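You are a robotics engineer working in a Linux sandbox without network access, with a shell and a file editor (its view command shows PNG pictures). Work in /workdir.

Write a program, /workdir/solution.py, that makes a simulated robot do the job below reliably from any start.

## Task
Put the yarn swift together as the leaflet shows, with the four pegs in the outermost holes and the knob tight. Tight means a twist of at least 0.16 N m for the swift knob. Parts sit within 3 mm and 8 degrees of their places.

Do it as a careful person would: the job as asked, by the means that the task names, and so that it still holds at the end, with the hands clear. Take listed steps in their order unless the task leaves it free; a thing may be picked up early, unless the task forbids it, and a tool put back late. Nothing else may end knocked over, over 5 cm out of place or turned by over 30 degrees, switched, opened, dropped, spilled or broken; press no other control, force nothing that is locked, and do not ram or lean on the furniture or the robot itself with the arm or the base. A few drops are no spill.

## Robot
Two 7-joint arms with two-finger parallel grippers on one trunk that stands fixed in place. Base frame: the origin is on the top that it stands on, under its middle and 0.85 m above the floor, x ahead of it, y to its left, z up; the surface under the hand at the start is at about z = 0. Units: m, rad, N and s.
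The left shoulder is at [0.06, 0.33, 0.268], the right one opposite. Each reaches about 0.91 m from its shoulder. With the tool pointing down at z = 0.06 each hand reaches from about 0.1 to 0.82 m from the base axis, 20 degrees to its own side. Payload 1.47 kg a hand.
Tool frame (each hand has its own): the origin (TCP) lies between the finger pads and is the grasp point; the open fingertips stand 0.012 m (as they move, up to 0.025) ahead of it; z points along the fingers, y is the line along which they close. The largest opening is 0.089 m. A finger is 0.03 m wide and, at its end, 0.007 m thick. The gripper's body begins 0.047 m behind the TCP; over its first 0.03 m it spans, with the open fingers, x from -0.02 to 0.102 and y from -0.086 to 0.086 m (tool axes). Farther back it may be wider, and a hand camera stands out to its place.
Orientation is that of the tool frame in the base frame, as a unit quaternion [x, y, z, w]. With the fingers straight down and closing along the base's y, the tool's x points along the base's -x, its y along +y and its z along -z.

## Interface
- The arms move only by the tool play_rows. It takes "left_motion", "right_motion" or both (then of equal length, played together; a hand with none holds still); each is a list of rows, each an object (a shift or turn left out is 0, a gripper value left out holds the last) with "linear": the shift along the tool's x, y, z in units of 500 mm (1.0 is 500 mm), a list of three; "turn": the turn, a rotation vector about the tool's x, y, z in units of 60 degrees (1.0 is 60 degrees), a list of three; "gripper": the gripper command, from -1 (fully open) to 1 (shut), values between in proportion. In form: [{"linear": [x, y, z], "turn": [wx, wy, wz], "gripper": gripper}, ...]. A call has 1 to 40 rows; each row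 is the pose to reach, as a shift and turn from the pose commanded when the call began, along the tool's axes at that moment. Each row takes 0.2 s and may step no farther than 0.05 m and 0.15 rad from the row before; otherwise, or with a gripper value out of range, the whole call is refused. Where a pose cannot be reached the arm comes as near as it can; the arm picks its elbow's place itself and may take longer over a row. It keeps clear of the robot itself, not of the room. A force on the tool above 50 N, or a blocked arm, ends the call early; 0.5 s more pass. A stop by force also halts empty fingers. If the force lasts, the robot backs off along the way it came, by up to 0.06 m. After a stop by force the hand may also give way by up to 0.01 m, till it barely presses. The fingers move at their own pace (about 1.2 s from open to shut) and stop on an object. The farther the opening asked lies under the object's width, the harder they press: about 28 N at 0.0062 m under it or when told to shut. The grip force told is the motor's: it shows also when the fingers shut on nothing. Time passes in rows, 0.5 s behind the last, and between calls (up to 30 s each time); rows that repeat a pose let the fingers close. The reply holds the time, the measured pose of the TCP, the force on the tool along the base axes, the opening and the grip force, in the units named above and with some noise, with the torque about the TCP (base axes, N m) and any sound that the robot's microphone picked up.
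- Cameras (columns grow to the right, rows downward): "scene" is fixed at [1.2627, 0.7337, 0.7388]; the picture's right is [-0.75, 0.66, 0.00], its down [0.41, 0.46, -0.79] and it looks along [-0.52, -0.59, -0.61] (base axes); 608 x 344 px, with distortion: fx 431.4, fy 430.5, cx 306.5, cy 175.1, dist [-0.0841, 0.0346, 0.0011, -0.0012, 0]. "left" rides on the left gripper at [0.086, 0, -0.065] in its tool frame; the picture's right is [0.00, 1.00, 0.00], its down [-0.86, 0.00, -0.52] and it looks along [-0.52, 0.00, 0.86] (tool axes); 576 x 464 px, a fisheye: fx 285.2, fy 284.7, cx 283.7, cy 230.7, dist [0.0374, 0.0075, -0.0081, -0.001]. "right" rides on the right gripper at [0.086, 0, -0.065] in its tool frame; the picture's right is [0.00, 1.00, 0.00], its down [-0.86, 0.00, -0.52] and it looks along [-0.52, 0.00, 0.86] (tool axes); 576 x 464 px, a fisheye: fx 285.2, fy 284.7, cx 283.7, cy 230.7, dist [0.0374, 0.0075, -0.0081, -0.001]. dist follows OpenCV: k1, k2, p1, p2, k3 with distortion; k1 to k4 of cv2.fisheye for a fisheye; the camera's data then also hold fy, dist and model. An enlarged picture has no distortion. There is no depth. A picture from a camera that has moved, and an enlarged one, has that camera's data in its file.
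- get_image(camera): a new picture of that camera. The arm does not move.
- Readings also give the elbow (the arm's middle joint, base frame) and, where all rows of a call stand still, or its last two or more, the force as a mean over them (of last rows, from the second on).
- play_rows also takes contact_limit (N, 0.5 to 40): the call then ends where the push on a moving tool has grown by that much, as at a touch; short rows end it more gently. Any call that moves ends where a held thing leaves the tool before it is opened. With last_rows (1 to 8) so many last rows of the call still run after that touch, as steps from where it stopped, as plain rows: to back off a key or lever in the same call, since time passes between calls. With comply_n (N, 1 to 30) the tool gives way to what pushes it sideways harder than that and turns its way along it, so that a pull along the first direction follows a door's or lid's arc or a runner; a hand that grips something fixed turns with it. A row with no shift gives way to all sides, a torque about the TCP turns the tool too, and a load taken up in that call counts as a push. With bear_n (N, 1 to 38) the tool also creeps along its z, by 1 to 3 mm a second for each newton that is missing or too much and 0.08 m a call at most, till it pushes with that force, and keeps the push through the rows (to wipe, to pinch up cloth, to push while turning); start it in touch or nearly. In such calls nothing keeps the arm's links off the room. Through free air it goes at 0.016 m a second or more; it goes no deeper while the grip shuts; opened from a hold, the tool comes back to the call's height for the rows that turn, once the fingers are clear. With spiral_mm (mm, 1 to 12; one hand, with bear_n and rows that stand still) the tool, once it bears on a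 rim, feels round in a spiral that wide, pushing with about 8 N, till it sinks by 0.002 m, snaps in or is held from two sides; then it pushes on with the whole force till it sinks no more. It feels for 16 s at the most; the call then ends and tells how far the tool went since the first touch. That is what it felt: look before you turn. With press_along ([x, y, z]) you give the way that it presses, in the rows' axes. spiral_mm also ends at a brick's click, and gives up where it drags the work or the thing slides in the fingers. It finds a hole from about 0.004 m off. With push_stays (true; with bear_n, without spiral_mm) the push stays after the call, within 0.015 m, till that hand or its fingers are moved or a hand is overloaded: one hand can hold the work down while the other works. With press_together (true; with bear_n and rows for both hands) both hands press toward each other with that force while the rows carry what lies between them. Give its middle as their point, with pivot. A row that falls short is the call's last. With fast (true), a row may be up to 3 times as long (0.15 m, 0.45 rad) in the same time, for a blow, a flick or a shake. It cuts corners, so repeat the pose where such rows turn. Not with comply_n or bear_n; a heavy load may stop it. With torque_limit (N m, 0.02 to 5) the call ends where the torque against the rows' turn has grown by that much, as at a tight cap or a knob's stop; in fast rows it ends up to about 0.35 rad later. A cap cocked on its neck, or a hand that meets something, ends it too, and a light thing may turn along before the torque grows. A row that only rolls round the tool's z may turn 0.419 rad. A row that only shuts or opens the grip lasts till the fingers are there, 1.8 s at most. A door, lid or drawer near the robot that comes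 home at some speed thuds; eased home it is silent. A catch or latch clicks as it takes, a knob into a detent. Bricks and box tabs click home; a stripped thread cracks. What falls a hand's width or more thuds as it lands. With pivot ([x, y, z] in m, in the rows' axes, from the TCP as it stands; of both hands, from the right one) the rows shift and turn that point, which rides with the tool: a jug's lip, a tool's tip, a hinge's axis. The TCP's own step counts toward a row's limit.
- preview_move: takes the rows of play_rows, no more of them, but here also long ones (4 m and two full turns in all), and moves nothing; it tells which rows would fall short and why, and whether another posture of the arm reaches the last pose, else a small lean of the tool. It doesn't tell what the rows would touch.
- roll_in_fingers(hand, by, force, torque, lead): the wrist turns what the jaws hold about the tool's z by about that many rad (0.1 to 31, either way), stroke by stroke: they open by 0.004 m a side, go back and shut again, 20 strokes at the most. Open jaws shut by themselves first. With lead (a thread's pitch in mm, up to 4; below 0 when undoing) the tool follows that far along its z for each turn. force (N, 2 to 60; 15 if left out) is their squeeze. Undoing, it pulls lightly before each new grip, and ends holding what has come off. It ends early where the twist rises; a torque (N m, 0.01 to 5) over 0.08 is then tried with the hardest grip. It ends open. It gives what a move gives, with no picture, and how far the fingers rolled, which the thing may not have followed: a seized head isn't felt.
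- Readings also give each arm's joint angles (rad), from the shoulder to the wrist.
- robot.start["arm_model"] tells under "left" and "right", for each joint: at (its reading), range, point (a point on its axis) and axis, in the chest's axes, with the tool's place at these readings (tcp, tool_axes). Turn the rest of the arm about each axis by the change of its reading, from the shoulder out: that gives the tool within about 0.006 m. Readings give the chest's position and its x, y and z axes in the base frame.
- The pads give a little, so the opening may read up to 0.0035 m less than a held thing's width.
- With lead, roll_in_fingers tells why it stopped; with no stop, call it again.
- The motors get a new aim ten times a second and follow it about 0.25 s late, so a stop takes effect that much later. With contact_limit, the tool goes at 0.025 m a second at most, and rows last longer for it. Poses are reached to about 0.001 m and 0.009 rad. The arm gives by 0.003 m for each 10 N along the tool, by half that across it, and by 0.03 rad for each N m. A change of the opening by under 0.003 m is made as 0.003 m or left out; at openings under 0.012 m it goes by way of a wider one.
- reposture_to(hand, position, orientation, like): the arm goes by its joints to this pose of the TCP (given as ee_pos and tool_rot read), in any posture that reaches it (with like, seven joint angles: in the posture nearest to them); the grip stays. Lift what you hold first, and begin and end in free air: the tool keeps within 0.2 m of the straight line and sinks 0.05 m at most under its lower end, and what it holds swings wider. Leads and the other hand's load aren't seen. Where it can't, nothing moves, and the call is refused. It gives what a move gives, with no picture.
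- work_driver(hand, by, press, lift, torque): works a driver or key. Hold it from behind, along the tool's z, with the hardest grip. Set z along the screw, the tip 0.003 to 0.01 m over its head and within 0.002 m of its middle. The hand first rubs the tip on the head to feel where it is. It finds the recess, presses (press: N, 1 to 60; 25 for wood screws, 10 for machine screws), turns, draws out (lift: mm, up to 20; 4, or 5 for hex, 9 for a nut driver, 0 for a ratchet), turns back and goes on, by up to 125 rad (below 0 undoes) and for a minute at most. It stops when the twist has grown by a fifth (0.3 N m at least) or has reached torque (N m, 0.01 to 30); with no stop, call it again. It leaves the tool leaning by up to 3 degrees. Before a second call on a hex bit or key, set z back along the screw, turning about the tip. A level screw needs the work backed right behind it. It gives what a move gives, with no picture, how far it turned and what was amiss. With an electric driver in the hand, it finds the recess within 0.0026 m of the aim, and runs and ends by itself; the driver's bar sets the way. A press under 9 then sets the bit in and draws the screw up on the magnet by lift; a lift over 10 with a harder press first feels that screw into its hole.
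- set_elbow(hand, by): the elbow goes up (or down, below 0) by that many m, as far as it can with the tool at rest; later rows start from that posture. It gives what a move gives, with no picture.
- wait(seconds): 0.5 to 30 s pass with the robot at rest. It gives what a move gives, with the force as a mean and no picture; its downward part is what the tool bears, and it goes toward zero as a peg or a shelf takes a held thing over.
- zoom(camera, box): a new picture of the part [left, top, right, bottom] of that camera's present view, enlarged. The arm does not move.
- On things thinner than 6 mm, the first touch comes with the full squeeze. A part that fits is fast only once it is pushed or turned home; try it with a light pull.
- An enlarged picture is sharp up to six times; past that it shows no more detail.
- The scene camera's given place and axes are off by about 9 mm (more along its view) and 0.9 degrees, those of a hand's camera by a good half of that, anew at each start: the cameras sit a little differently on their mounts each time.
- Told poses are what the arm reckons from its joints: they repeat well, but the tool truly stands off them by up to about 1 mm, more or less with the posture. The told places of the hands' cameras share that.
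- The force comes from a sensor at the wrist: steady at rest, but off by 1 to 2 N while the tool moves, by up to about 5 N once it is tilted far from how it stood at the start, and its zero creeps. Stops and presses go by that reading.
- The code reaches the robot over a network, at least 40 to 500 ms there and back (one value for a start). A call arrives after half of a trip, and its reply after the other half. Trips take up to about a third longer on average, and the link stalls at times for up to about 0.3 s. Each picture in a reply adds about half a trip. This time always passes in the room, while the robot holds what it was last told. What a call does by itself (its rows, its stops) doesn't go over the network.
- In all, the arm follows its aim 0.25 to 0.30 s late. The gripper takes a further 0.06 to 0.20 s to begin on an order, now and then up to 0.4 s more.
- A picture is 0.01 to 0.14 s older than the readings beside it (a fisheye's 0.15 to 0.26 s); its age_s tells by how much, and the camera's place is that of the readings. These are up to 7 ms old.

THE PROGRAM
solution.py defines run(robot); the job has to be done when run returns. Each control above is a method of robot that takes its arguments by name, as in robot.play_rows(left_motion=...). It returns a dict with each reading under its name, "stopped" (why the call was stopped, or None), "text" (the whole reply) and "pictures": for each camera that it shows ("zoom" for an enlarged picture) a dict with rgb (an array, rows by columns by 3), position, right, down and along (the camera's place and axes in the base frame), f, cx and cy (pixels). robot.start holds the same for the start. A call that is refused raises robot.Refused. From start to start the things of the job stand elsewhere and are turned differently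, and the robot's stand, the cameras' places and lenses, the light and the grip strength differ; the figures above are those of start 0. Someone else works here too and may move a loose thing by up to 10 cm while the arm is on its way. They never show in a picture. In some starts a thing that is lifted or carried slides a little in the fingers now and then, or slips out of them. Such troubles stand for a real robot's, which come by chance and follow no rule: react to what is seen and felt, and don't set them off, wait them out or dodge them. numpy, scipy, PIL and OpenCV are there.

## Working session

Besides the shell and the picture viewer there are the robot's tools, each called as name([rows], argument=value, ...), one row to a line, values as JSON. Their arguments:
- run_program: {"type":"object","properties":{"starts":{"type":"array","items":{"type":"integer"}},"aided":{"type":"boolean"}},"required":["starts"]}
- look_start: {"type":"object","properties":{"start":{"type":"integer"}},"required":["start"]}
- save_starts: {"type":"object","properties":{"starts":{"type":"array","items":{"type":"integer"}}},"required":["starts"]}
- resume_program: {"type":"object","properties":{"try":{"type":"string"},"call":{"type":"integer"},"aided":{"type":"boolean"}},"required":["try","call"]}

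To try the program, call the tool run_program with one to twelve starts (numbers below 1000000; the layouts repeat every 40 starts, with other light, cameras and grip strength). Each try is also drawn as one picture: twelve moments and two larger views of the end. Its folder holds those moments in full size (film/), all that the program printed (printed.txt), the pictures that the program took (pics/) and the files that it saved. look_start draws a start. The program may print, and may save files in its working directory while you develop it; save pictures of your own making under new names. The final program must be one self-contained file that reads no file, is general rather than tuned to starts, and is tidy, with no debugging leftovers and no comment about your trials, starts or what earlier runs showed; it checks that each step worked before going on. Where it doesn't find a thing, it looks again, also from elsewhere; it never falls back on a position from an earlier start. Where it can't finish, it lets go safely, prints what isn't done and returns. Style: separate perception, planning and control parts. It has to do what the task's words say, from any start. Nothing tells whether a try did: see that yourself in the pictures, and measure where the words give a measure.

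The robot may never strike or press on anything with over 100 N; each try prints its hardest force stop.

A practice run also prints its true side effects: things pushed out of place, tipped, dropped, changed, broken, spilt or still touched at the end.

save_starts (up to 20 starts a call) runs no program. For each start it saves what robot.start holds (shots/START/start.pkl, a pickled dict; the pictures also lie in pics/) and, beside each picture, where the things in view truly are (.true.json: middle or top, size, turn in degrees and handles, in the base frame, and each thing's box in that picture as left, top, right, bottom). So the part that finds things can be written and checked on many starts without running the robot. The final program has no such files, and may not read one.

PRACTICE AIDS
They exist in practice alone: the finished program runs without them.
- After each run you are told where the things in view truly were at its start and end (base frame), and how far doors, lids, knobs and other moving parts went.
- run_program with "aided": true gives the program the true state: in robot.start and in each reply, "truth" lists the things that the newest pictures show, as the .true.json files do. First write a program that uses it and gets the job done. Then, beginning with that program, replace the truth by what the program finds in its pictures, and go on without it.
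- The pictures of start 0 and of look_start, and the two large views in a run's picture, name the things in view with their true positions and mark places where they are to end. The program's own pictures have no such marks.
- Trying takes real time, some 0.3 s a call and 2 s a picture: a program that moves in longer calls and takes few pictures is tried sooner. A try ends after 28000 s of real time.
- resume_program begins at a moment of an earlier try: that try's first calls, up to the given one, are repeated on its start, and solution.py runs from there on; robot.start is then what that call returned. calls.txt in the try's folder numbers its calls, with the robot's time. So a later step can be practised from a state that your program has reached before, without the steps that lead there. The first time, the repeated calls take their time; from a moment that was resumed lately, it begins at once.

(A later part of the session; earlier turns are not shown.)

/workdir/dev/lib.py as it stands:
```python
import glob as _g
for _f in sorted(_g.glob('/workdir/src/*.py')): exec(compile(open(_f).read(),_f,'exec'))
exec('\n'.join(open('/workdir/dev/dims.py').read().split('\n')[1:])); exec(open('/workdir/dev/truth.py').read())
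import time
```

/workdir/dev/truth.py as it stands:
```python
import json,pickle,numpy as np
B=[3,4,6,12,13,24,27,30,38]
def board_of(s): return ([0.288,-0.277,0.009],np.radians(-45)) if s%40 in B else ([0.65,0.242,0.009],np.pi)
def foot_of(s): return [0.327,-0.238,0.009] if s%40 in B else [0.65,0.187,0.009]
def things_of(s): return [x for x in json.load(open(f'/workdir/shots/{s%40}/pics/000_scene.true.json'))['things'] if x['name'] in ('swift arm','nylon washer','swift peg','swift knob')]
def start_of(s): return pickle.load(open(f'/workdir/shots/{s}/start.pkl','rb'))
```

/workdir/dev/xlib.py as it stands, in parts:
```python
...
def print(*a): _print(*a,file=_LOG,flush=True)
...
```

run_program(starts=[87,89,90,70,67,91], aided=true)

```text
start 87: the program ran to its end; ended at 902 s after 498 calls; force stops 0; side effects: none; picture: runs/028_start87/film.png
truly, at the start (base frame, m): swift arm middle [0.75, 0.282, 0.019], turned -180.0 degrees; swift arm middle [0.55, 0.34, 0.019], turned -180.0 degrees; nylon washer middle [0.745, 0.157, 0.014], turned 180.0 degrees; nylon washer middle [0.567, 0.43, 0.005], turned -106.0 degrees; swift peg middle [0.875, 0.187, 0.071], turned 180.0 degrees; swift peg middle [0.805, 0.187, 0.071], turned 180.0 degrees; swift peg middle [0.495, 0.187, 0.071], turned 180.0 degrees; swift peg middle [0.425, 0.187, 0.071], turned 180.0 degrees; swift knob middle [0.485, 0.25, 0.021], turned -73.0 degrees; label printer power switch middle [0.44, -0.19, 0.073], turned to -7.0 degrees (shut -7.0, open 7.0); label printer print button middle [0.345, -0.19, 0.07], slid to -0.0 (shut 0.0, open 0.002); label printer lid middle [0.39, -0.266, 0.095], turned to -0.0 degrees (shut 0.0, open 100.0); parcel scale tare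 button middle [0.555, -0.164, 0.019], slid to -0.0 (shut 0.0, open 0.002); label printer middle [0.39, -0.205, 0.034], turned -180.0 degrees; eyelet press lever middle [0.17, 0.055, 0.299], turned to -0.0 degrees (shut 0.0, open 50.0); eyelet press ram middle [0.17, 0.03, 0.109], slid to -0.0 (shut 0.0, open 0.022)
truly, at the end (base frame, m): swift arm middle [0.65, 0.186, 0.074], turned -124.0 degrees; swift arm middle [0.65, 0.186, 0.074], turned 148.0 degrees; nylon washer middle [0.65, 0.186, 0.089], turned -72.0 degrees; swift peg middle [0.803, 0.09, 0.123], turned 140.0 degrees; swift peg middle [0.829, 0.234, 0.031], turned 60.0 degrees; swift peg middle [0.495, 0.187, 0.071], turned 180.0 degrees; swift peg middle [0.425, 0.187, 0.071], turned 180.0 degrees; swift knob middle [0.65, 0.187, 0.106], turned -42.0 degrees; swift foot middle [0.65, 0.187, 0.058], turned 180.0 degrees; swift kit board middle [0.65, 0.242, 0.016], turned 180.0 degrees; label printer lid middle [0.39, -0.266, 0.095], turned to -0.0 degrees (shut 0.0, open 100.0); label printer plug middle [0.23, -0.399, 0.12], turned -180.0 degrees; label printer power switch middle [0.44, -0.19, 0.073], turned to -7.0 degrees (shut -7.0, open 7.0); label printer print button middle [0.345, -0.19, 0.07], slid to -0.0 (shut 0.0, open 0.002); label printer middle [0.39, -0.205, 0.034], turned -180.0 degrees; label printer cord middle [0.286, -0.369, 0.022]
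truly, parts that move: label printer power switch turns from -7 (shut) to 7 (open) degrees: -7 at the start, -7 to -7 on the way, -7 at the end; label printer print button slides from 0 (shut) to 2 (open) mm: -0 at the start, -0 to -0 on the way, -0 at the end; label printer lid turns from 0 (shut) to 100 (open) degrees: -0 at the start, -0 to -0 on the way, -0 at the end; parcel scale tare button slides from 0 (shut) to 2 (open) mm: -0 at the start, -0 to -0 on the way, -0 at the end; eyelet press lever turns from 0 (shut) to 50 (open) degrees: -0 at the start, -0 to -0 on the way, -0 at the end; eyelet press ram slides from 0 (shut) to 22 (open) mm: -0 at the start, -0 to -0 on the way, -0 at the end; work table second drawer slides from 0 (shut) to 296 (open) mm: 0 at the start, 0 to 0 on the way, 0 at the end; work table third drawer slides from 0 (shut) to 296 (open) mm: 0 at the start, 0 to 0 on the way, 0 at the end
Trying again: the part slipped out of the fingers.
Trying again: the part slipped out of the fingers.
Trying again: the part slipped out of the fingers.
Trying again: the part slipped out of the fingers.
Trying again: the part slipped out of the fingers.
Trying again: no hand can get at the peg.
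Trying again: no hand can get at the peg.
Trying again: no hand can get at the peg.
Trying again: no hand can get at the peg.
Trying again: no hand can get at the peg.
Trying again: no hand can get at the peg.
Trying again: no hand can get at the peg.
Trying again: no hand can get at the peg.
Trying again: no hand can get at the peg.
Stopped, since the peg could not be put in its place. Not done: peg, peg, peg.

start 89: the program ran to its end; ended at 710 s after 413 calls; force stops 0; side effects: none; picture: runs/028_start89/film.png
truly, at the start (base frame, m): swift arm middle [0.75, 0.282, 0.019], turned 180.0 degrees; swift arm middle [0.55, 0.34, 0.019], turned -180.0 degrees; nylon washer middle [0.751, 0.229, 0.014], turned -150.0 degrees; nylon washer middle [0.477, 0.428, 0.005], turned 132.0 degrees; swift peg middle [0.875, 0.187, 0.071], turned 180.0 degrees; swift peg middle [0.805, 0.187, 0.071], turned 180.0 degrees; swift peg middle [0.495, 0.187, 0.071], turned 180.0 degrees; swift peg middle [0.425, 0.187, 0.071], turned 180.0 degrees; swift knob middle [0.336, 0.178, 0.021], turned 23.0 degrees; eyelet press lever middle [0.17, 0.055, 0.299], turned to -0.0 degrees (shut 0.0, open 50.0); label printer power switch middle [0.44, -0.19, 0.073], turned to -7.0 degrees (shut -7.0, open 7.0); parcel scale tare button middle [0.555, -0.164, 0.019], slid to -0.0 (shut 0.0, open 0.002); label printer lid middle [0.39, -0.266, 0.095], turned to -0.0 degrees (shut 0.0, open 100.0); label printer print button middle [0.345, -0.19, 0.07], slid to -0.0 (shut 0.0, open 0.002); eyelet press ram middle [0.17, 0.03, 0.109], slid to -0.0 (shut 0.0, open 0.022); label printer middle [0.39, -0.205, 0.034], turned -180.0 degrees
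truly, at the end (base frame, m): swift arm middle [0.65, 0.186, 0.074], turned -150.0 degrees; swift arm middle [0.65, 0.187, 0.074], turned 120.0 degrees; nylon washer middle [0.65, 0.187, 0.059], turned -128.0 degrees; nylon washer middle [0.649, 0.187, 0.089], turned 74.0 degrees; swift peg middle [0.876, 0.248, 0.027], turned -176.0 degrees; swift peg middle [0.805, 0.187, 0.071], turned 180.0 degrees; swift peg middle [0.495, 0.187, 0.071], turned 180.0 degrees; swift peg middle [0.425, 0.187, 0.071], turned 180.0 degrees; swift knob middle [0.65, 0.187, 0.106], turned 155.0 degrees; swift foot middle [0.65, 0.187, 0.058], turned 180.0 degrees; label printer lid middle [0.39, -0.266, 0.095], turned to -0.0 degrees (shut 0.0, open 100.0); swift kit board middle [0.65, 0.242, 0.016], turned 180.0 degrees; label printer plug middle [0.23, -0.399, 0.12], turned -180.0 degrees; label printer power switch middle [0.44, -0.19, 0.073], turned to -7.0 degrees (shut -7.0, open 7.0); label printer print button middle [0.345, -0.19, 0.07], slid to -0.0 (shut 0.0, open 0.002); label printer middle [0.39, -0.205, 0.034], turned -180.0 degrees
truly, parts that move: eyelet press lever turns from 0 (shut) to 50 (open) degrees: -0 at the start, -0 to -0 on the way, -0 at the end; label printer power switch turns from -7 (shut) to 7 (open) degrees: -7 at the start, -7 to -7 on the way, -7 at the end; parcel scale tare button slides from 0 (shut) to 2 (open) mm: -0 at the start, -0 to -0 on the way, -0 at the end; label printer lid turns from 0 (shut) to 100 (open) degrees: -0 at the start, -0 to -0 on the way, -0 at the end; label printer print button slides from 0 (shut) to 2 (open) mm: -0 at the start, -0 to -0 on the way, -0 at the end; eyelet press ram slides from 0 (shut) to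 22 (open) mm: -0 at the start, -0 to -0 on the way, -0 at the end; work table second drawer slides from 0 (shut) to 296 (open) mm: 0 at the start, 0 to 0 on the way, 0 at the end; work table third drawer slides from 0 (shut) to 296 (open) mm: 0 at the start, 0 to 0 on the way, 0 at the end
Trying again: the part slipped out of the fingers.
Trying again: the part slipped out of the fingers.
Trying again: the part slipped out of the fingers.
Trying again: the part slipped out of the fingers.
Trying again: no hand can get at the peg.
Trying again: no hand can get at the peg.
Trying again: no hand can get at the peg.
Trying again: no hand can get at the peg.
Trying again: no hand can get at the peg.
Trying again: no hand can get at the peg.
Trying again: no hand can get at the peg.
Trying again: no hand can get at the peg.
Trying again: no hand can get at the peg.
Stopped, since the peg could not be put in its place. Not done: peg, peg, peg, peg.

start 90: the program ran to its end; ended at 918 s after 529 calls; force stops 0; side effects: none; picture: runs/028_start90/film.png
truly, at the start (base frame, m): swift arm middle [0.75, 0.282, 0.019], turned 180.0 degrees; swift arm middle [0.55, 0.34, 0.019], turned -180.0 degrees; nylon washer middle [0.745, 0.157, 0.014], turned 180.0 degrees; nylon washer middle [0.52, 0.124, 0.014], turned -84.0 degrees; swift peg middle [0.875, 0.187, 0.071], turned 180.0 degrees; swift peg middle [0.805, 0.187, 0.071], turned 180.0 degrees; swift peg middle [0.495, 0.187, 0.071], turned 180.0 degrees; swift peg middle [0.425, 0.187, 0.071], turned 180.0 degrees; swift knob middle [0.33, 0.197, 0.021], turned 124.0 degrees; eyelet press lever middle [0.17, 0.055, 0.299], turned to -0.0 degrees (shut 0.0, open 50.0); label printer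 power switch middle [0.44, -0.19, 0.073], turned to -7.0 degrees (shut -7.0, open 7.0); label printer print button middle [0.345, -0.19, 0.07], slid to -0.0 (shut 0.0, open 0.002); label printer lid middle [0.39, -0.266, 0.095], turned to -0.0 degrees (shut 0.0, open 100.0); eyelet press ram middle [0.17, 0.03, 0.109], slid to -0.0 (shut 0.0, open 0.022); label printer middle [0.39, -0.205, 0.034], turned -180.0 degrees; parcel scale tare button middle [0.555, -0.164, 0.019], slid to -0.0 (shut 0.0, open 0.002)
truly, at the end (base frame, m): swift arm middle [0.65, 0.187, 0.074], turned 157.0 degrees; swift arm middle [0.65, 0.186, 0.074], turned -113.0 degrees; nylon washer middle [0.65, 0.187, 0.059], turned 148.0 degrees; nylon washer middle [0.65, 0.187, 0.089], turned -72.0 degrees; swift peg middle [0.816, 0.117, 0.123], turned 158.0 degrees; swift peg middle [0.72, 0.352, 0.123], turned 161.0 degrees; swift peg middle [0.581, 0.02, 0.123], turned -143.0 degrees; swift peg middle [0.484, 0.257, 0.124], turned 180.0 degrees; swift knob middle [0.65, 0.187, 0.106], turned -82.0 degrees; label printer lid middle [0.39, -0.266, 0.095], turned to -0.0 degrees (shut 0.0, open 100.0); swift foot middle [0.65, 0.187, 0.058], turned 180.0 degrees; label printer plug middle [0.23, -0.399, 0.12], turned -180.0 degrees; swift kit board middle [0.65, 0.242, 0.016], turned 180.0 degrees; label printer power switch middle [0.44, -0.19, 0.073], turned to -7.0 degrees (shut -7.0, open 7.0); label printer print button middle [0.345, -0.19, 0.07], slid to -0.0 (shut 0.0, open 0.002); label printer middle [0.39, -0.205, 0.034], turned -180.0 degrees
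truly, parts that move: eyelet press lever turns from 0 (shut) to 50 (open) degrees: -0 at the start, -0 to -0 on the way, -0 at the end; label printer power switch turns from -7 (shut) to 7 (open) degrees: -7 at the start, -7 to -7 on the way, -7 at the end; label printer print button slides from 0 (shut) to 2 (open) mm: -0 at the start, -0 to -0 on the way, -0 at the end; label printer lid turns from 0 (shut) to 100 (open) degrees: -0 at the start, -0 to -0 on the way, -0 at the end; eyelet press ram slides from 0 (shut) to 22 (open) mm: -0 at the start, -0 to -0 on the way, -0 at the end; parcel scale tare button slides from 0 (shut) to 2 (open) mm: -0 at the start, -0 to -0 on the way, -0 at the end; work table second drawer slides from 0 (shut) to 296 (open) mm: 0 at the start, 0 to 0 on the way, 0 at the end; work table third drawer slides from 0 (shut) to 296 (open) mm: 0 at the start, 0 to 0 on the way, 0 at the end
Trying again: the part slipped out of the fingers.
Trying again: the part slipped out of the fingers.
Trying again: the part slipped out of the fingers.
Trying again: the part slipped out of the fingers.
Trying again: the part slipped out of the fingers.
Trying again: the part slipped out of the fingers.

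start 70: the program ran to its end; ended at 1065 s after 831 calls; force stops 0; side effects: none; picture: runs/028_start70/film.png
truly, at the start (base frame, m): swift arm middle [0.19, -0.235, 0.019], turned -45.0 degrees; swift arm middle [0.29, -0.417, 0.019], turned -45.0 degrees; nylon washer middle [0.255, -0.166, 0.014], turned -45.0 degrees; nylon washer middle [0.477, -0.457, 0.014], turned -147.0 degrees; swift peg middle [0.168, -0.079, 0.071], turned -45.0 degrees; swift peg middle [0.218, -0.129, 0.071], turned -45.0 degrees; swift peg middle [0.437, -0.348, 0.071], turned -45.0 degrees; swift peg middle [0.486, -0.397, 0.071], turned -45.0 degrees; swift knob middle [0.518, -0.338, 0.021], turned -64.0 degrees; swift foot middle [0.327, -0.238, 0.058], turned -45.0 degrees; swift kit board middle [0.288, -0.277, 0.016], turned -45.0 degrees; eyelet press lever middle [0.76, -0.485, 0.299], turned to -0.0 degrees (shut 0.0, open 50.0); yarn swift leaflet middle [0.445, 0.266, 0.133], turned -44.0 degrees; parcel scale tare button middle [0.643, -0.057, 0.019], slid to -0.0 (shut 0.0, open 0.002); parcel scale middle [0.665, 0.042, 0.009], turned -45.0 degrees; label printer power switch middle [0.742, -0.12, 0.073], turned to -7.0 degrees (shut -7.0, open 7.0)
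truly, at the end (base frame, m): swift arm middle [0.328, -0.239, 0.074], turned -8.0 degrees; swift arm middle [0.327, -0.238, 0.074], turned 82.0 degrees; nylon washer middle [0.328, -0.239, 0.059], turned -21.0 degrees; nylon washer middle [0.327, -0.239, 0.089], turned -10.0 degrees; swift peg middle [0.168, -0.079, 0.071], turned -45.0 degrees; swift peg middle [0.218, -0.129, 0.071], turned -45.0 degrees; swift peg middle [0.399, -0.307, 0.038], turned 65.0 degrees; swift peg middle [0.506, -0.263, 0.123], turned 131.0 degrees; swift knob middle [0.327, -0.238, 0.106], turned -157.0 degrees; yarn swift leaflet middle [0.445, 0.266, 0.133], turned -44.0 degrees; knitting machine needle ring middle [0.106, 0.564, 0.181], turned to -0.0 degrees (shut 0.0, open 360.0); swift kit board middle [0.289, -0.277, 0.016], turned -45.0 degrees; swift foot middle [0.327, -0.238, 0.058], turned -45.0 degrees; work table second drawer middle [0.127, -0.233, -0.146], slid to 0.0 (shut 0.0, open 0.296); skein middle [-0.269, 0.099, 0.017], turned 155.0 degrees; knitting machine middle [0.134, 0.528, 0.128], turned -44.0 degrees
truly, parts that move: eyelet press lever turns from 0 (shut) to 50 (open) degrees: -0 at the start, -0 to -0 on the way, -0 at the end; parcel scale tare button slides from 0 (shut) to 2 (open) mm: -0 at the start, -0 to -0 on the way, -0 at the end; label printer power switch turns from -7 (shut) to 7 (open) degrees: -7 at the start, -7 to -7 on the way, -7 at the end; work table second drawer slides from 0 (shut) to 296 (open) mm: 0 at the start, 0 to 0 on the way, 0 at the end; knitting machine needle ring turns from 0 (shut) to 360 (open) degrees: -0 at the start, -0 to -0 on the way, -0 at the end; eyelet press ram slides from 0 (shut) to 22 (open)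 mm: -0 at the start, -0 to -0 on the way, -0 at the end; label printer print button slides from 0 (shut) to 2 (open) mm: -0 at the start, -0 to -0 on the way, -0 at the end
Trying again: the part slipped out of the fingers.
Trying again: the part slipped out of the fingers.
Trying again: the part slipped out of the fingers.
Trying again: the part slipped out of the fingers.
Trying again: the part slipped out of the fingers.
Trying again: no hand can get at the peg.
Trying again: no hand can get at the peg.
Trying again: no hand can get at the peg.
Stopped, since the peg was lost. Not done: peg, peg, peg.

start 67: the program ran to its end; ended at 842 s after 527 calls; force stops 0; side effects: none; picture: runs/028_start67/film.png
truly, at the start (base frame, m): swift arm middle [0.19, -0.235, 0.019], turned -45.0 degrees; swift arm middle [0.29, -0.417, 0.019], turned -45.0 degrees; nylon washer middle [0.281, -0.15, 0.014], turned -45.0 degrees; nylon washer middle [0.525, -0.45, 0.014], turned 39.0 degrees; swift peg middle [0.168, -0.079, 0.071], turned -45.0 degrees; swift peg middle [0.218, -0.129, 0.071], turned -45.0 degrees; swift peg middle [0.437, -0.348, 0.071], turned -45.0 degrees; swift peg middle [0.486, -0.397, 0.071], turned -45.0 degrees; swift knob middle [0.453, -0.488, 0.021], turned 120.0 degrees; eyelet press lever middle [0.76, -0.485, 0.299], turned to -0.0 degrees (shut 0.0, open 50.0); swift foot middle [0.327, -0.238, 0.058], turned -45.0 degrees; swift kit board middle [0.288, -0.277, 0.016], turned -45.0 degrees; eyelet press ram middle [0.778, -0.467, 0.109], slid to -0.0 (shut 0.0, open 0.022); parcel scale tare button middle [0.643, -0.057, 0.019], slid to -0.0 (shut 0.0, open 0.002); yarn swift leaflet middle [0.447, 0.265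, 0.133], turned -46.0 degrees; parcel scale middle [0.665, 0.042, 0.009], turned -45.0 degrees
truly, at the end (base frame, m): swift arm middle [0.327, -0.238, 0.074], turned -15.0 degrees; swift arm middle [0.328, -0.238, 0.074], turned 75.0 degrees; nylon washer middle [0.328, -0.239, 0.059], turned -13.0 degrees; nylon washer middle [0.328, -0.238, 0.089], turned 40.0 degrees; swift peg middle [0.168, -0.079, 0.071], turned -45.0 degrees; swift peg middle [0.218, -0.129, 0.071], turned -45.0 degrees; swift peg middle [0.437, -0.348, 0.071], turned -45.0 degrees; swift peg middle [0.474, -0.408, 0.078], turned -60.0 degrees; swift knob middle [0.327, -0.238, 0.106], turned -179.0 degrees; yarn swift leaflet middle [0.447, 0.265, 0.133], turned -46.0 degrees; swift kit board middle [0.289, -0.277, 0.016], turned -45.0 degrees; swift foot middle [0.327, -0.238, 0.058], turned -45.0 degrees; skein middle [-0.269, 0.099, 0.017], turned 155.0 degrees; work table second drawer middle [0.127, -0.233, -0.146], slid to 0.0 (shut 0.0, open 0.296); knitting machine middle [0.144, 0.535, 0.128], turned -46.0 degrees; ball of yarn middle [-0.035, 0.219, 0.03], turned 135.0 degrees
truly, parts that move: eyelet press lever turns from 0 (shut) to 50 (open) degrees: -0 at the start, -0 to -0 on the way, -0 at the end; eyelet press ram slides from 0 (shut) to 22 (open) mm: -0 at the start, -0 to -0 on the way, -0 at the end; parcel scale tare button slides from 0 (shut) to 2 (open) mm: -0 at the start, -0 to -0 on the way, -0 at the end; work table second drawer slides from 0 (shut) to 296 (open) mm: 0 at the start, 0 to 0 on the way, 0 at the end; label printer power switch turns from -7 (shut) to 7 (open) degrees: -7 at the start, -7 to -7 on the way, -7 at the end; label printer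 print button slides from 0 (shut) to 2 (open) mm: -0 at the start, -0 to -0 on the way, -0 at the end; work table third drawer slides from 0 (shut) to 296 (open) mm: 0 at the start, 0 to 0 on the way, 0 at the end; knitting machine needle ring turns from 0 (shut) to 360 (open) degrees: -0 at the start, -0 to -0 on the way, -0 at the end
Trying again: the part slipped out of the fingers.
Trying again: the part slipped out of the fingers.
Trying again: the part slipped out of the fingers.
Trying again: the part slipped out of the fingers.
Trying again: the part slipped out of the fingers.
Stopped, since the peg was lost. Not done: peg, peg, peg, peg.

start 91: the program ran to its end; ended at 794 s after 552 calls; force stops 0; side effects: none; picture: runs/028_start91/film.png
truly, at the start (base frame, m): swift arm middle [0.75, 0.282, 0.019], turned -180.0 degrees; swift arm middle [0.55, 0.34, 0.019], turned -180.0 degrees; nylon washer middle [0.748, 0.223, 0.014], turned -145.0 degrees; nylon washer middle [0.543, 0.415, 0.005], turned 168.0 degrees; swift peg middle [0.875, 0.187, 0.071], turned 180.0 degrees; swift peg middle [0.805, 0.187, 0.071], turned 180.0 degrees; swift peg middle [0.495, 0.187, 0.071], turned 180.0 degrees; swift peg middle [0.425, 0.187, 0.071], turned 180.0 degrees; swift knob middle [0.497, 0.237, 0.021], turned 114.0 degrees; eyelet press lever middle [0.17, 0.055, 0.299], turned to -0.0 degrees (shut 0.0, open 50.0); label printer power switch middle [0.44, -0.19, 0.073], turned to -7.0 degrees (shut -7.0, open 7.0); label printer print button middle [0.345, -0.19, 0.07], slid to -0.0 (shut 0.0, open 0.002); parcel scale tare button middle [0.555, -0.164, 0.019], slid to -0.0 (shut 0.0, open 0.002); label printer lid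 middle [0.39, -0.266, 0.095], turned to -0.0 degrees (shut 0.0, open 100.0); eyelet press ram middle [0.17, 0.03, 0.109], slid to -0.0 (shut 0.0, open 0.022); label printer middle [0.39, -0.205, 0.034], turned -180.0 degrees
truly, at the end (base frame, m): swift arm middle [0.65, 0.187, 0.074], turned -150.0 degrees; swift arm middle [0.65, 0.187, 0.074], turned 120.0 degrees; nylon washer middle [0.65, 0.187, 0.059], turned -125.0 degrees; nylon washer middle [0.65, 0.187, 0.089], turned -151.0 degrees; swift peg middle [0.807, 0.28, 0.123], turned 165.0 degrees; swift peg middle [0.805, 0.225, 0.067], turned 166.0 degrees; swift peg middle [0.495, 0.187, 0.071], turned 180.0 degrees; swift peg middle [0.425, 0.187, 0.071], turned 180.0 degrees; swift knob middle [0.65, 0.187, 0.106], turned 132.0 degrees; label printer lid middle [0.39, -0.266, 0.095], turned to -0.0 degrees (shut 0.0, open 100.0); label printer plug middle [0.23, -0.399, 0.12], turned -180.0 degrees; label printer power switch middle [0.44, -0.19, 0.073], turned to -7.0 degrees (shut -7.0, open 7.0); label printer print button middle [0.345, -0.19, 0.07], slid to -0.0 (shut 0.0, open 0.002); label printer middle [0.39, -0.205, 0.034], turned -180.0 degrees; eyelet press lever middle [0.17, 0.055, 0.299], turned to -0.0 degrees (shut 0.0, open 50.0); label printer cord middle [0.286, -0.369, 0.022]
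truly, parts that move: eyelet press lever turns from 0 (shut) to 50 (open) degrees: -0 at the start, -0 to -0 on the way, -0 at the end; label printer power switch turns from -7 (shut) to 7 (open) degrees: -7 at the start, -7 to -7 on the way, -7 at the end; label printer print button slides from 0 (shut) to 2 (open) mm: -0 at the start, -0 to -0 on the way, -0 at the end; parcel scale tare button slides from 0 (shut) to 2 (open) mm: -0 at the start, -0 to -0 on the way, -0 at the end; label printer lid turns from 0 (shut) to 100 (open) degrees: -0 at the start, -0 to -0 on the way, -0 at the end; eyelet press ram slides from 0 (shut) to 22 (open) mm: -0 at the start, -0 to -0 on the way, -0 at the end
Trying again: the part slipped out of the fingers.
Trying again: the part slipped out of the fingers.
Trying again: the part slipped out of the fingers.
Trying again: the part slipped out of the fingers.
Trying again: the part slipped out of the fingers.
Stopped, since the peg was lost. Not done: peg, peg, peg.
```

```bash
cd /workdir && for s in 87 89 90 70 67 91; do echo "== $s"; grep -h "DROP peg\|search ->.*\|search !!\|turn_cross" runs/028_start$s/log.txt | awk '$1>520' | cut -c1-100 | head -9; done; python3 - <<'EOF'
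from PIL import Image
ims=[Image.open(f'/workdir/runs/028_start{s}/film.png') for s in (87,89,70,67,91)]
W=Image.new('RGB',(1920,800))
for i,im in enumerate(ims): W.paste(im.crop((0,600,640,1000)),((i%3)*640,(i//3)*400))
W.save('/workdir/m1.png')
EOF
ls runs/028_start87/pics | tail -3
```

```text
== 87
  650   DROP peg (874.4 185.0 127.4) yaw 165.1 tilt 0.2
  660   search -> (874.7 185.8 70.5) yaw 0.0 tilt 0.0
  741   DROP peg (806.1 183.3 137.8) yaw 134.8 tilt 0.1
  752   search -> (827.8 231.7 17.8) yaw -108.5 tilt 91.9
  759   turn_cross 0.3839724354387525
  808   search -> (828.0 232.4 28.4) yaw -113.4 tilt 103.4
  819   search -> (828.0 232.4 28.1) yaw -113.3 tilt 103.9
  830   search -> (828.1 232.3 28.4) yaw -108.6 tilt 103.9
  841   search -> (827.1 231.2 17.7) yaw -112.6 tilt 91.5
== 89
  633   DROP peg (875.5 182.7 145.4) yaw 165.0 tilt 0.5
  641   search -> (875.6 248.0 25.1) yaw -90.0 tilt 102.4
  650   search -> (875.6 247.9 25.5) yaw -90.0 tilt 103.7
  659   search -> (875.3 248.0 25.2) yaw -90.0 tilt 103.5
  668   search -> (875.6 247.9 26.7) yaw -90.0 tilt 103.7
  676   search -> (876.9 246.3 18.8) yaw -88.9 tilt 92.0
  683   search -> (875.8 247.5 25.8) yaw -90.0 tilt 103.0
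  691   search -> (875.7 248.3 26.7) yaw -90.0 tilt 103.9
  698   search -> (876.0 247.6 26.0) yaw -90.0 tilt 103.3
== 90
  639   DROP peg (873.1 183.5 115.8) yaw 164.9 tilt 0.5
  649   search -> (876.1 187.2 70.5) yaw 0.0 tilt 0.0
  717   DROP peg (803.8 188.6 137.0) yaw 149.9 tilt 0.4
  725   search -> (805.3 187.9 70.5) yaw 0.0 tilt 0.0
  807   DROP peg (496.1 187.9 122.0) yaw 59.9 tilt 0.5
  816   search -> (495.5 187.2 70.5) yaw 0.0 tilt 0.0
== 70
  678   DROP peg (483.2 -393.7 109.8) yaw 90.2 tilt 0.1
  687   search -> (568.1 -445.0 18.0) yaw 95.7 tilt 92.1
  769   DROP peg (440.9 -352.1 147.0) yaw -179.7 tilt 0.6
  780   search -> (203.7 -100.9 50.6) yaw -42.9 tilt 77.9
  833   search -> (396.1 -303.4 33.8) yaw -43.7 tilt 96.7
  931   search -> (398.5 -303.3 34.2) yaw -46.1 tilt 92.9
 1058   search !! Impossible the peg was lost
== 67
  717   DROP peg (488.4 -394.5 149.2) yaw 105.0 tilt 0.3
  835   search !! Impossible the peg was lost
== 91
  594   DROP peg (875.0 188.6 105.4) yaw 164.8 tilt 1.1
  604   search -> (874.9 187.4 70.5) yaw 0.0 tilt 0.0
  676   DROP peg (806.1 186.1 148.2) yaw 179.9 tilt 0.5
  789   search !! Impossible the peg was lost
544_zoom.png
545_left.json
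545_left.png
```

```bash
cd /workdir && cat src/b_kit.py; cat dev/show.py
```

```text
# ======================================================================================
# The kit and the gripper: dimensions and shapes
# ======================================================================================

BOARD_SIZE = np.array([0.66, 0.25, 0.009])
RACK_HEIGHT, RACK_WIDTH, RACK_OVERHANG = 0.022, 0.04, 0.025
HUB_TOP, SPINDLE_TOP = 0.045, 0.098             # above the foot's sole
WASHER_HEIGHT, ARM_HEIGHT, KNOB_HEIGHT = 0.010, 0.020, 0.023
CROSS_BOTTOM = HUB_TOP + WASHER_HEIGHT
HOLES = np.array([0.110, 0.145, 0.180])         # from an arm's middle, on both sides
PEG_LENGTH, TENON = 0.113, 0.017
KNOB_SEAT = 0.0045                              # how far the knob sinks on the spindle before the thread
THREAD_LEAD = 1.25                              # mm

FULL_OPENING = 0.0889
PAD_HALF_WIDTH, PAD_INSET, PAD_LENGTH = 0.014, 0.002, 0.037
EYE = np.array([0.086, 0.0, -0.065])            # the hand's camera, in the tool frame

# Weights on log red, green and blue under which a material stands out from its surroundings.
WHITE, BROWN, WOOD = (1.0, -2.0, 2.0), (3.0, -5.3, 2.0), (0.5, 1.5, -1.0)
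BLACK, TEAL = (-0.3, -0.4, -0.3), (-2.0, 2.0, 0.0)


def mm(*values):
    return np.array(values[0] if len(values) == 1 else values, float) / 1000


def lathe(*profile, count=48):
    """A convex body of revolution from (radius, height) pairs in mm."""
    return np.concatenate([ring(*mm(pair), count) for pair in profile])


def straight_edge(a, b, outward, face=(0, 0, 0), count=8):
    """Rows of point, tangent, direction out of the material, and normal of the face that shows the edge."""
    points = a + (b - a) * (np.arange(count)[:, None] + 0.5) / count
    return np.stack(np.broadcast_arrays(points, unit(b - a), np.array(outward, float), np.array(face, float)), 1)


def hole_edge(centre, radius, face, count=20):
    spokes = ring(1.0, 0.0, count)
    return np.stack(np.broadcast_arrays(centre + radius * spokes, np.cross(Z, spokes), -spokes, face), 1)


@dataclass(eq=False)
class Shape:
    """How a thing looks: its tone, groups of convex bodies that each give one outline, fixed edges, and telling marks."""
    tone: tuple
    bodies: list = field(default_factory=list)
    edges: np.ndarray = field(default_factory=lambda: np.zeros((0, 4, 3)))
    marks: np.ndarray = field(default_factory=lambda: np.zeros((0, 4, 3)))


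@dataclass(eq=False)
class Solid:
    """A box, or a cylinder about its z, that takes up room."""
    pose: np.ndarray
    half: np.ndarray
    round: bool = False

    def distance(self, points, margin=0.0):
        """Signed distance to the points, with the solid widened (not heightened) by the margin."""
        x, y, z = np.moveaxis(np.abs((points - origin(self.pose)) @ axes(self.pose)), -1, 0)
        x, y = (np.hypot(x, y), -1.0) if self.round else (x, y)
        x, y, z = x - self.half[0] - margin, y - self.half[1] - margin, z - self.half[2]
        outside = np.sqrt(np.maximum(x, 0) ** 2 + np.maximum(y, 0) ** 2 + np.maximum(z, 0) ** 2)
        return outside + np.minimum(np.maximum(np.maximum(x, y), z), 0)

    def hull(self):
        if self.round:
            return place(self.pose, np.concatenate([ring(self.half[0], s * self.half[2], 16) for s in (1, -1)]))
        along = np.linspace(-1, 1, 21)
        return place(self.pose, lattice(along, [-1, 1], [-1, 1]) * self.half)


def cylinder(radius, bottom, top):
    return Solid(pose(mm(0, 0, (bottom + top) / 2)), mm(radius, radius, (top - bottom) / 2), True)


@dataclass(eq=False)
class Kind:
    """A kind of part. Its frame has z up as the part sits in the finished swift."""
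    name: str
    shape: Shape
    solids: list
    probes: np.ndarray              # pairs of points, one on the part and one beside it
    height: float
    width: float = 0.0              # between the pads
    grip_span: tuple = (0, 0)       # the heights between which the pads can hold it
    leans: tuple = (0,)             # degrees by which the tool may lean from its axis, either way
    turns: int = 1                  # from how many sides round its z it is taken
    turn_doubt: float = 0.0         # how loosely a guess knows its turn about z; 0 where that does not show
    redness: tuple = (-1.0, 1.0)    # the range of log red over green on it


def spokes(inner, outer, count=12):
    return np.stack([lathe(inner, count=count), lathe(outer, count=count)], 1)


def arm_kind(name, notch):
    """An arm with its notch up (1) or down (-1)."""
    edges, holes, probes = [], [], []
    for face in (1, -1):
        z, gap = 10 * face, 18 * (face == notch)
        holes.append(hole_edge(mm(0, 0, 0 if gap else z), 0.0046, face * Z))
        for end in (1, -1):
            holes += [hole_edge(end * r * X + mm(0, 0, z), 0.0053, face * Z) for r in HOLES]
            edges += [straight_edge(mm(end * gap, y, z), mm(end * 200, y, z), y * Y / 15, face * Z, 30) for y in (15, -15)]
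            edges.append(straight_edge(mm(end * 200, -15, z), mm(end * 200, 15, z), end * X, face * Z, 6))
    for x in np.concatenate([HOLES, -HOLES]):
        probes.append(spokes((10, 10), (0, 10), 4) + x * X)
    shape = Shape(WOOD, edges=np.concatenate(edges), marks=np.concatenate(holes))
    return Kind(name, shape, [Solid(pose(), mm(200, 15, 10))], np.concatenate(probes), ARM_HEIGHT,
                0.030, (-0.009, 0.0) if notch > 0 else (0.001, 0.010), (0, 8, 15), 2, 0.02)


FOOT = Kind('foot', Shape(BROWN, [[lathe((57.6, 0), (57.6, 13.5), count=64)],
                                  [lathe((24, 18.3), (19, 26.3)), lathe((19, 26.3), (19, 44.5), (18.5, 45))]]),
            [cylinder(58, 0, 17), cylinder(22, 0, 45), cylinder(4, 0, 98)],
            np.concatenate([spokes((50, 14), (68, 5)), spokes((14, 35), (42, 16), 6)]), 0.0)
WASHER = Kind('washer', Shape(WHITE, [[lathe((16.6, -5), (16.97, -4.6), (16.97, 4.6), (16.6, 5))]],
                              marks=np.concatenate([hole_edge(mm(0, 0, 5 * s), 0.00462, s * Z) for s in (1, -1)])),
              [cylinder(17, -5, 5)], spokes((11, 5), (24, 0)), WASHER_HEIGHT, 0.034, (-0.004, 0.005), (0, 8, 15, 22, 32, 45), 48,
              redness=(-0.07, 0.16))
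KNOB = Kind('knob', Shape(BROWN, [[lathe((16.95, -4.5), (16.9, 7.4), (16.25, 8.3), (2, 11.3), count=12) @ spin(Z, np.pi / 12)]]),
            [cylinder(17, -11.5, 11.5)], spokes((10, 5), (24, 0)), KNOB_HEIGHT, 0.033, (-0.008, 0.008),
            (0, 12, 25, 40, 50, 70, 90), 48, 0.2, (0.16, 1.0))
BOSS = lathe((9.5, -11.5), (9.5, -4.5))     # the brass nut under the knob's head
PEG = Kind('peg', Shape(BROWN, [[lathe((8.45, -39.5), (8.45, 49), (7.2, 52), (3.1, 56.5)),
                                 lathe((5, -39.5), (5, -55.3), (3.8, -56.5))]]),
           [cylinder(8.5, -56.5, 56.5)], np.concatenate([spokes((2, z), (15, z), 4) for z in (5, 45, -30, 25, -12)]),
           PEG_LENGTH, 0.017, (0.018, 0.049), (0, 12, 24, 35, 46, 60, 75, 90), 24, redness=(0.16, 1.0))
LYING_PEG = Kind('peg', PEG.shape, [], PEG.probes[1::2], PEG.width)
STANDING_PEG = Shape(BROWN, [PEG.shape.bodies[0][:1]])
LOWER_ARM, UPPER_ARM = ARMS = arm_kind('arm with the notch up', 1), arm_kind('arm with the notch down', -1)
HOLE = Kind('hole', Shape(WOOD), [], spokes((10, 0), (0, 0), 8), 0.0)

FELT_REDNESS = -0.16
FELT = Shape(TEAL, edges=np.concatenate(
    [straight_edge(mm(-326, y, 0), mm(326, y, 0), y * Y / 121, count=40) for y in (121, -121)] +
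    [straight_edge(mm(x, -121, 0), mm(x, 121, 0), x * X / 326, count=24) for x in (326, -326)]))


@dataclass(eq=False)
class Thing:
    kind: Kind
    pose: np.ndarray

    def solids(self):
        return [Solid(self.pose @ s.pose, s.half, s.round) for s in self.kind.solids]

    def hull(self):
        return np.concatenate([solid.hull() for solid in self.solids()])


def fingertip(opening):
    """How far the fingertips stand ahead of the TCP."""
    return np.sqrt(0.055 ** 2 - (opening / 2 - 0.009) ** 2) - 0.0303


def finger_spheres(opening):
    """Rows of x, y, z and radius that cover both fingers and their links, in the tool frame."""
    s, tip = 500 * opening, 1000 * fingertip(opening)
    pivot, elbow = np.array([0, s + 11, tip - 46, 9]), np.array([0, 46 + 0.72 * s, -38 - 0.5 * s, 9])
    finger = np.concatenate([
        lattice([-12.5, -6, 0, 6, 12.5], [s + 3.5], tip - np.array([3.5, 11, 19, 28, 38]), [3.5]),
        lattice([-3.5, 3.5], [s + 9.5], tip - np.array([16, 26, 36]), [5]),
        np.linspace(pivot, elbow, 5), np.linspace(elbow, [0, 45, -78, 10], 4)[1:],
        np.linspace(pivot, [0, 20, -62, 15], 4)[1:]])
    return np.concatenate([finger, finger * [1, -1, 1, 1]]) / 1000


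PALM_SPHERES = np.concatenate([
    lattice([-12, 4, 21], np.linspace(-44, 44, 7), [-55], [8]), lattice([4], [-30, 0, 30], [-74], [25]),
    lattice([0], [-22, 22], [-100], [33]), lattice([0], [-14, 14], [-128], [40]), [[0, 5, -165, 48]],
    lattice([-44], [-7, 7], [-96, -110], [15]),
    [[84, 0, -83, 16], [95, 0, -77, 15], [99, 0, -90, 16], [70, 0, -99, 18], [50, 0, -110, 20]]]) / 1000


def gripper_hulls(opening):
    """Convex pieces of the gripper as its own camera sees them, in the tool frame."""
    s, tip = 500 * opening, 1000 * fingertip(opening)
    finger = [corners((-16, s, tip - 41), (16, s + 7, tip)), corners((-9, s + 5, tip - 50), (9, s + 15, tip - 10)),
              np.concatenate([corners((-16, s + 2, tip - 55), (16, s + 22, tip - 37)), corners((-16, 8, -70), (16, 90, -55))])]
    return [mm(piece * [1, side, 1]) for piece in finger for side in (1, -1)] + [mm(corners((-20, -55, -70), (30, 55, -46)))]


def open_finger_shape(side):
    """The silhouette of one fully open finger, which the hand's camera is set by."""
    edges = [((16.26, 51.22, 7.88), (16.34, 51.22, -4.12), Y, 14), ((15.24, 47.2, 10.57), (15.24, 50.6, 10.57), Z, 10),
             ((11.46, 44.31, 10.45), (-10.54, 44.31, 10.3), -Y, 18), ((-14.04, 44.31, 6.68), (-13.84, 44.31, -23.32), -Y, 24),
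             ((8.03, 58.31, -1.17), (8.19, 58.31, -25.17), Y, 22), ((-15.36, 47, -27.98), (-15.36, 49.4, -27.98), -X, 8)]
    return np.concatenate([straight_edge(mm(a), mm(b), outward, count=count) for a, b, outward, count in edges]) * [1, side, 1]


OPEN_FINGERS = Shape(BLACK, edges=np.concatenate([open_finger_shape(side) for side in (1, -1)]))
# usage: show.py run-glob f1 f2 ... : draws those fits on their pictures -> m1.png
exec(open('/workdir/dev/lib.py').read())
import sys,glob
SH={k.name:k.shape for k in (FOOT,WASHER,KNOB,PEG,*ARMS)}; SH.update(speg=STANDING_PEG,felt=FELT,fingers=OPEN_FINGERS)
def load_run(g):
    d=sorted(glob.glob('/workdir/runs/*'+g))[-1]; return d,pickle.load(open(d+'/fits.pkl','rb'))
def view_of(d,v):
    fs=[f for f in sorted(glob.glob(d+'/pics/*.png')) if not f.split('/')[-1].startswith('000')]
    p=load_pic(fs[v['index']-1][:-4]); w=View(p); w.pose=v['pose']; w.clear=cv2.imdecode(v['clear'],0).astype('f4'); w.tool=v['tool']; w.opening=v['opening']; return w
def paint(w,shape,T,label,size=400,crop=True):
    import copy as _c; w2=_c.copy(w); w2.rgb=w.rgb.copy(); im0=w2.rgb
    S=3; im=cv2.resize((w.rgb*(0.55+0.45*w.clear[...,None])).astype('u1'),None,fx=S,fy=S,interpolation=cv2.INTER_CUBIC)
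    p,n=outline(w,shape,T)[:2]
    if len(p):
        s=w.project(place(T,p)); g,t=find_edges(w,shape,s,n,3)
        for a,gi,ti in zip(s,g,t): cv2.circle(im,tuple(((a+.5)*S-.5).round().astype(int)),4,(0,255,0) if abs(gi)<1.3 and ti>.4 else (255,0,0),-1)
    im=cv2.resize(im,(size,size),interpolation=cv2.INTER_AREA); cv2.putText(im,label,(3,14),0,.5,(255,0,255),1); return im
if __name__=='__main__':
    d,F=load_run(sys.argv[1]); ids=list(map(int,sys.argv[2:]))
    sheet([paint(view_of(d,F[i]['views'][0]),SH[F[i]['name']],F[i]['pose'],'f%d %.2f'%(i,F[i]['support']),int(1400/min(4,max(len(ids),2)))) for i in ids],min(4,len(ids)))
```

```bash
cd /workdir && cat dev/lib.py | head -30; for s in 87 89 70 67 91; do echo == $s; awk '/DROP peg/{t=$1; n=0} {if (t && / p[0-9]+ /) {match($0,/ p[0-9]+ /); p=substr($0,RSTART,RLENGTH); if (p!=q && n<4) {printf "%s:%s", $1, p; n++}; q=p}}' runs/028_start$s/log.txt; echo; done; ls runs/028_start67/pics/*.png | wc -l
```

```text
import glob as _g
for _f in sorted(_g.glob('/workdir/src/*.py')): exec(compile(open(_f).read(),_f,'exec'))
exec('\n'.join(open('/workdir/dev/dims.py').read().split('\n')[1:])); exec(open('/workdir/dev/truth.py').read())
import time
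== 87
660: p93 660: p94 660: p95 660: p96 752: p112 752: p113 752: p114 752: p115 
== 89
641: p92 641: p93 641: p94 641: p95 
== 70
687: p102 687: p103 687: p104 687: p105 780: p120 780: p121 780: p122 780: p123 
== 67
727: p103 727: p104 727: p105 727: p106 
== 91
604: p88 604: p89 604: p90 604: p91 685: p107 685: p108 685: p109 685: p110 
252
```

```bash
cd /workdir && python3 - <<'EOF'
import glob
from PIL import Image, ImageDraw
W=Image.new('RGB',(1728,928))
for i,(s,p) in enumerate([(87,112),(89,92),(70,102),(70,120),(67,103),(91,107)]):
    fs=[f for f in sorted(glob.glob(f'runs/028_start{s}/pics/*.png')) if not f.split('/')[-1].startswith('000')]
    k=p-1
    while 'zoom' in fs[k]: k-=1
    im=Image.open(fs[k]); ImageDraw.Draw(im).text((5,5),f'{s} {fs[k][-14:]}',fill=(255,0,255)); W.paste(im,((i%3)*576,(i//3)*464)); print(s,fs[k])
W.save('m1.png')
EOF
```

```text
87 runs/028_start87/pics/411_left.png
89 runs/028_start89/pics/354_left.png
70 runs/028_start70/pics/385_right.png
70 runs/028_start70/pics/448_right.png
67 runs/028_start67/pics/401_right.png
91 runs/028_start91/pics/416_left.png
```

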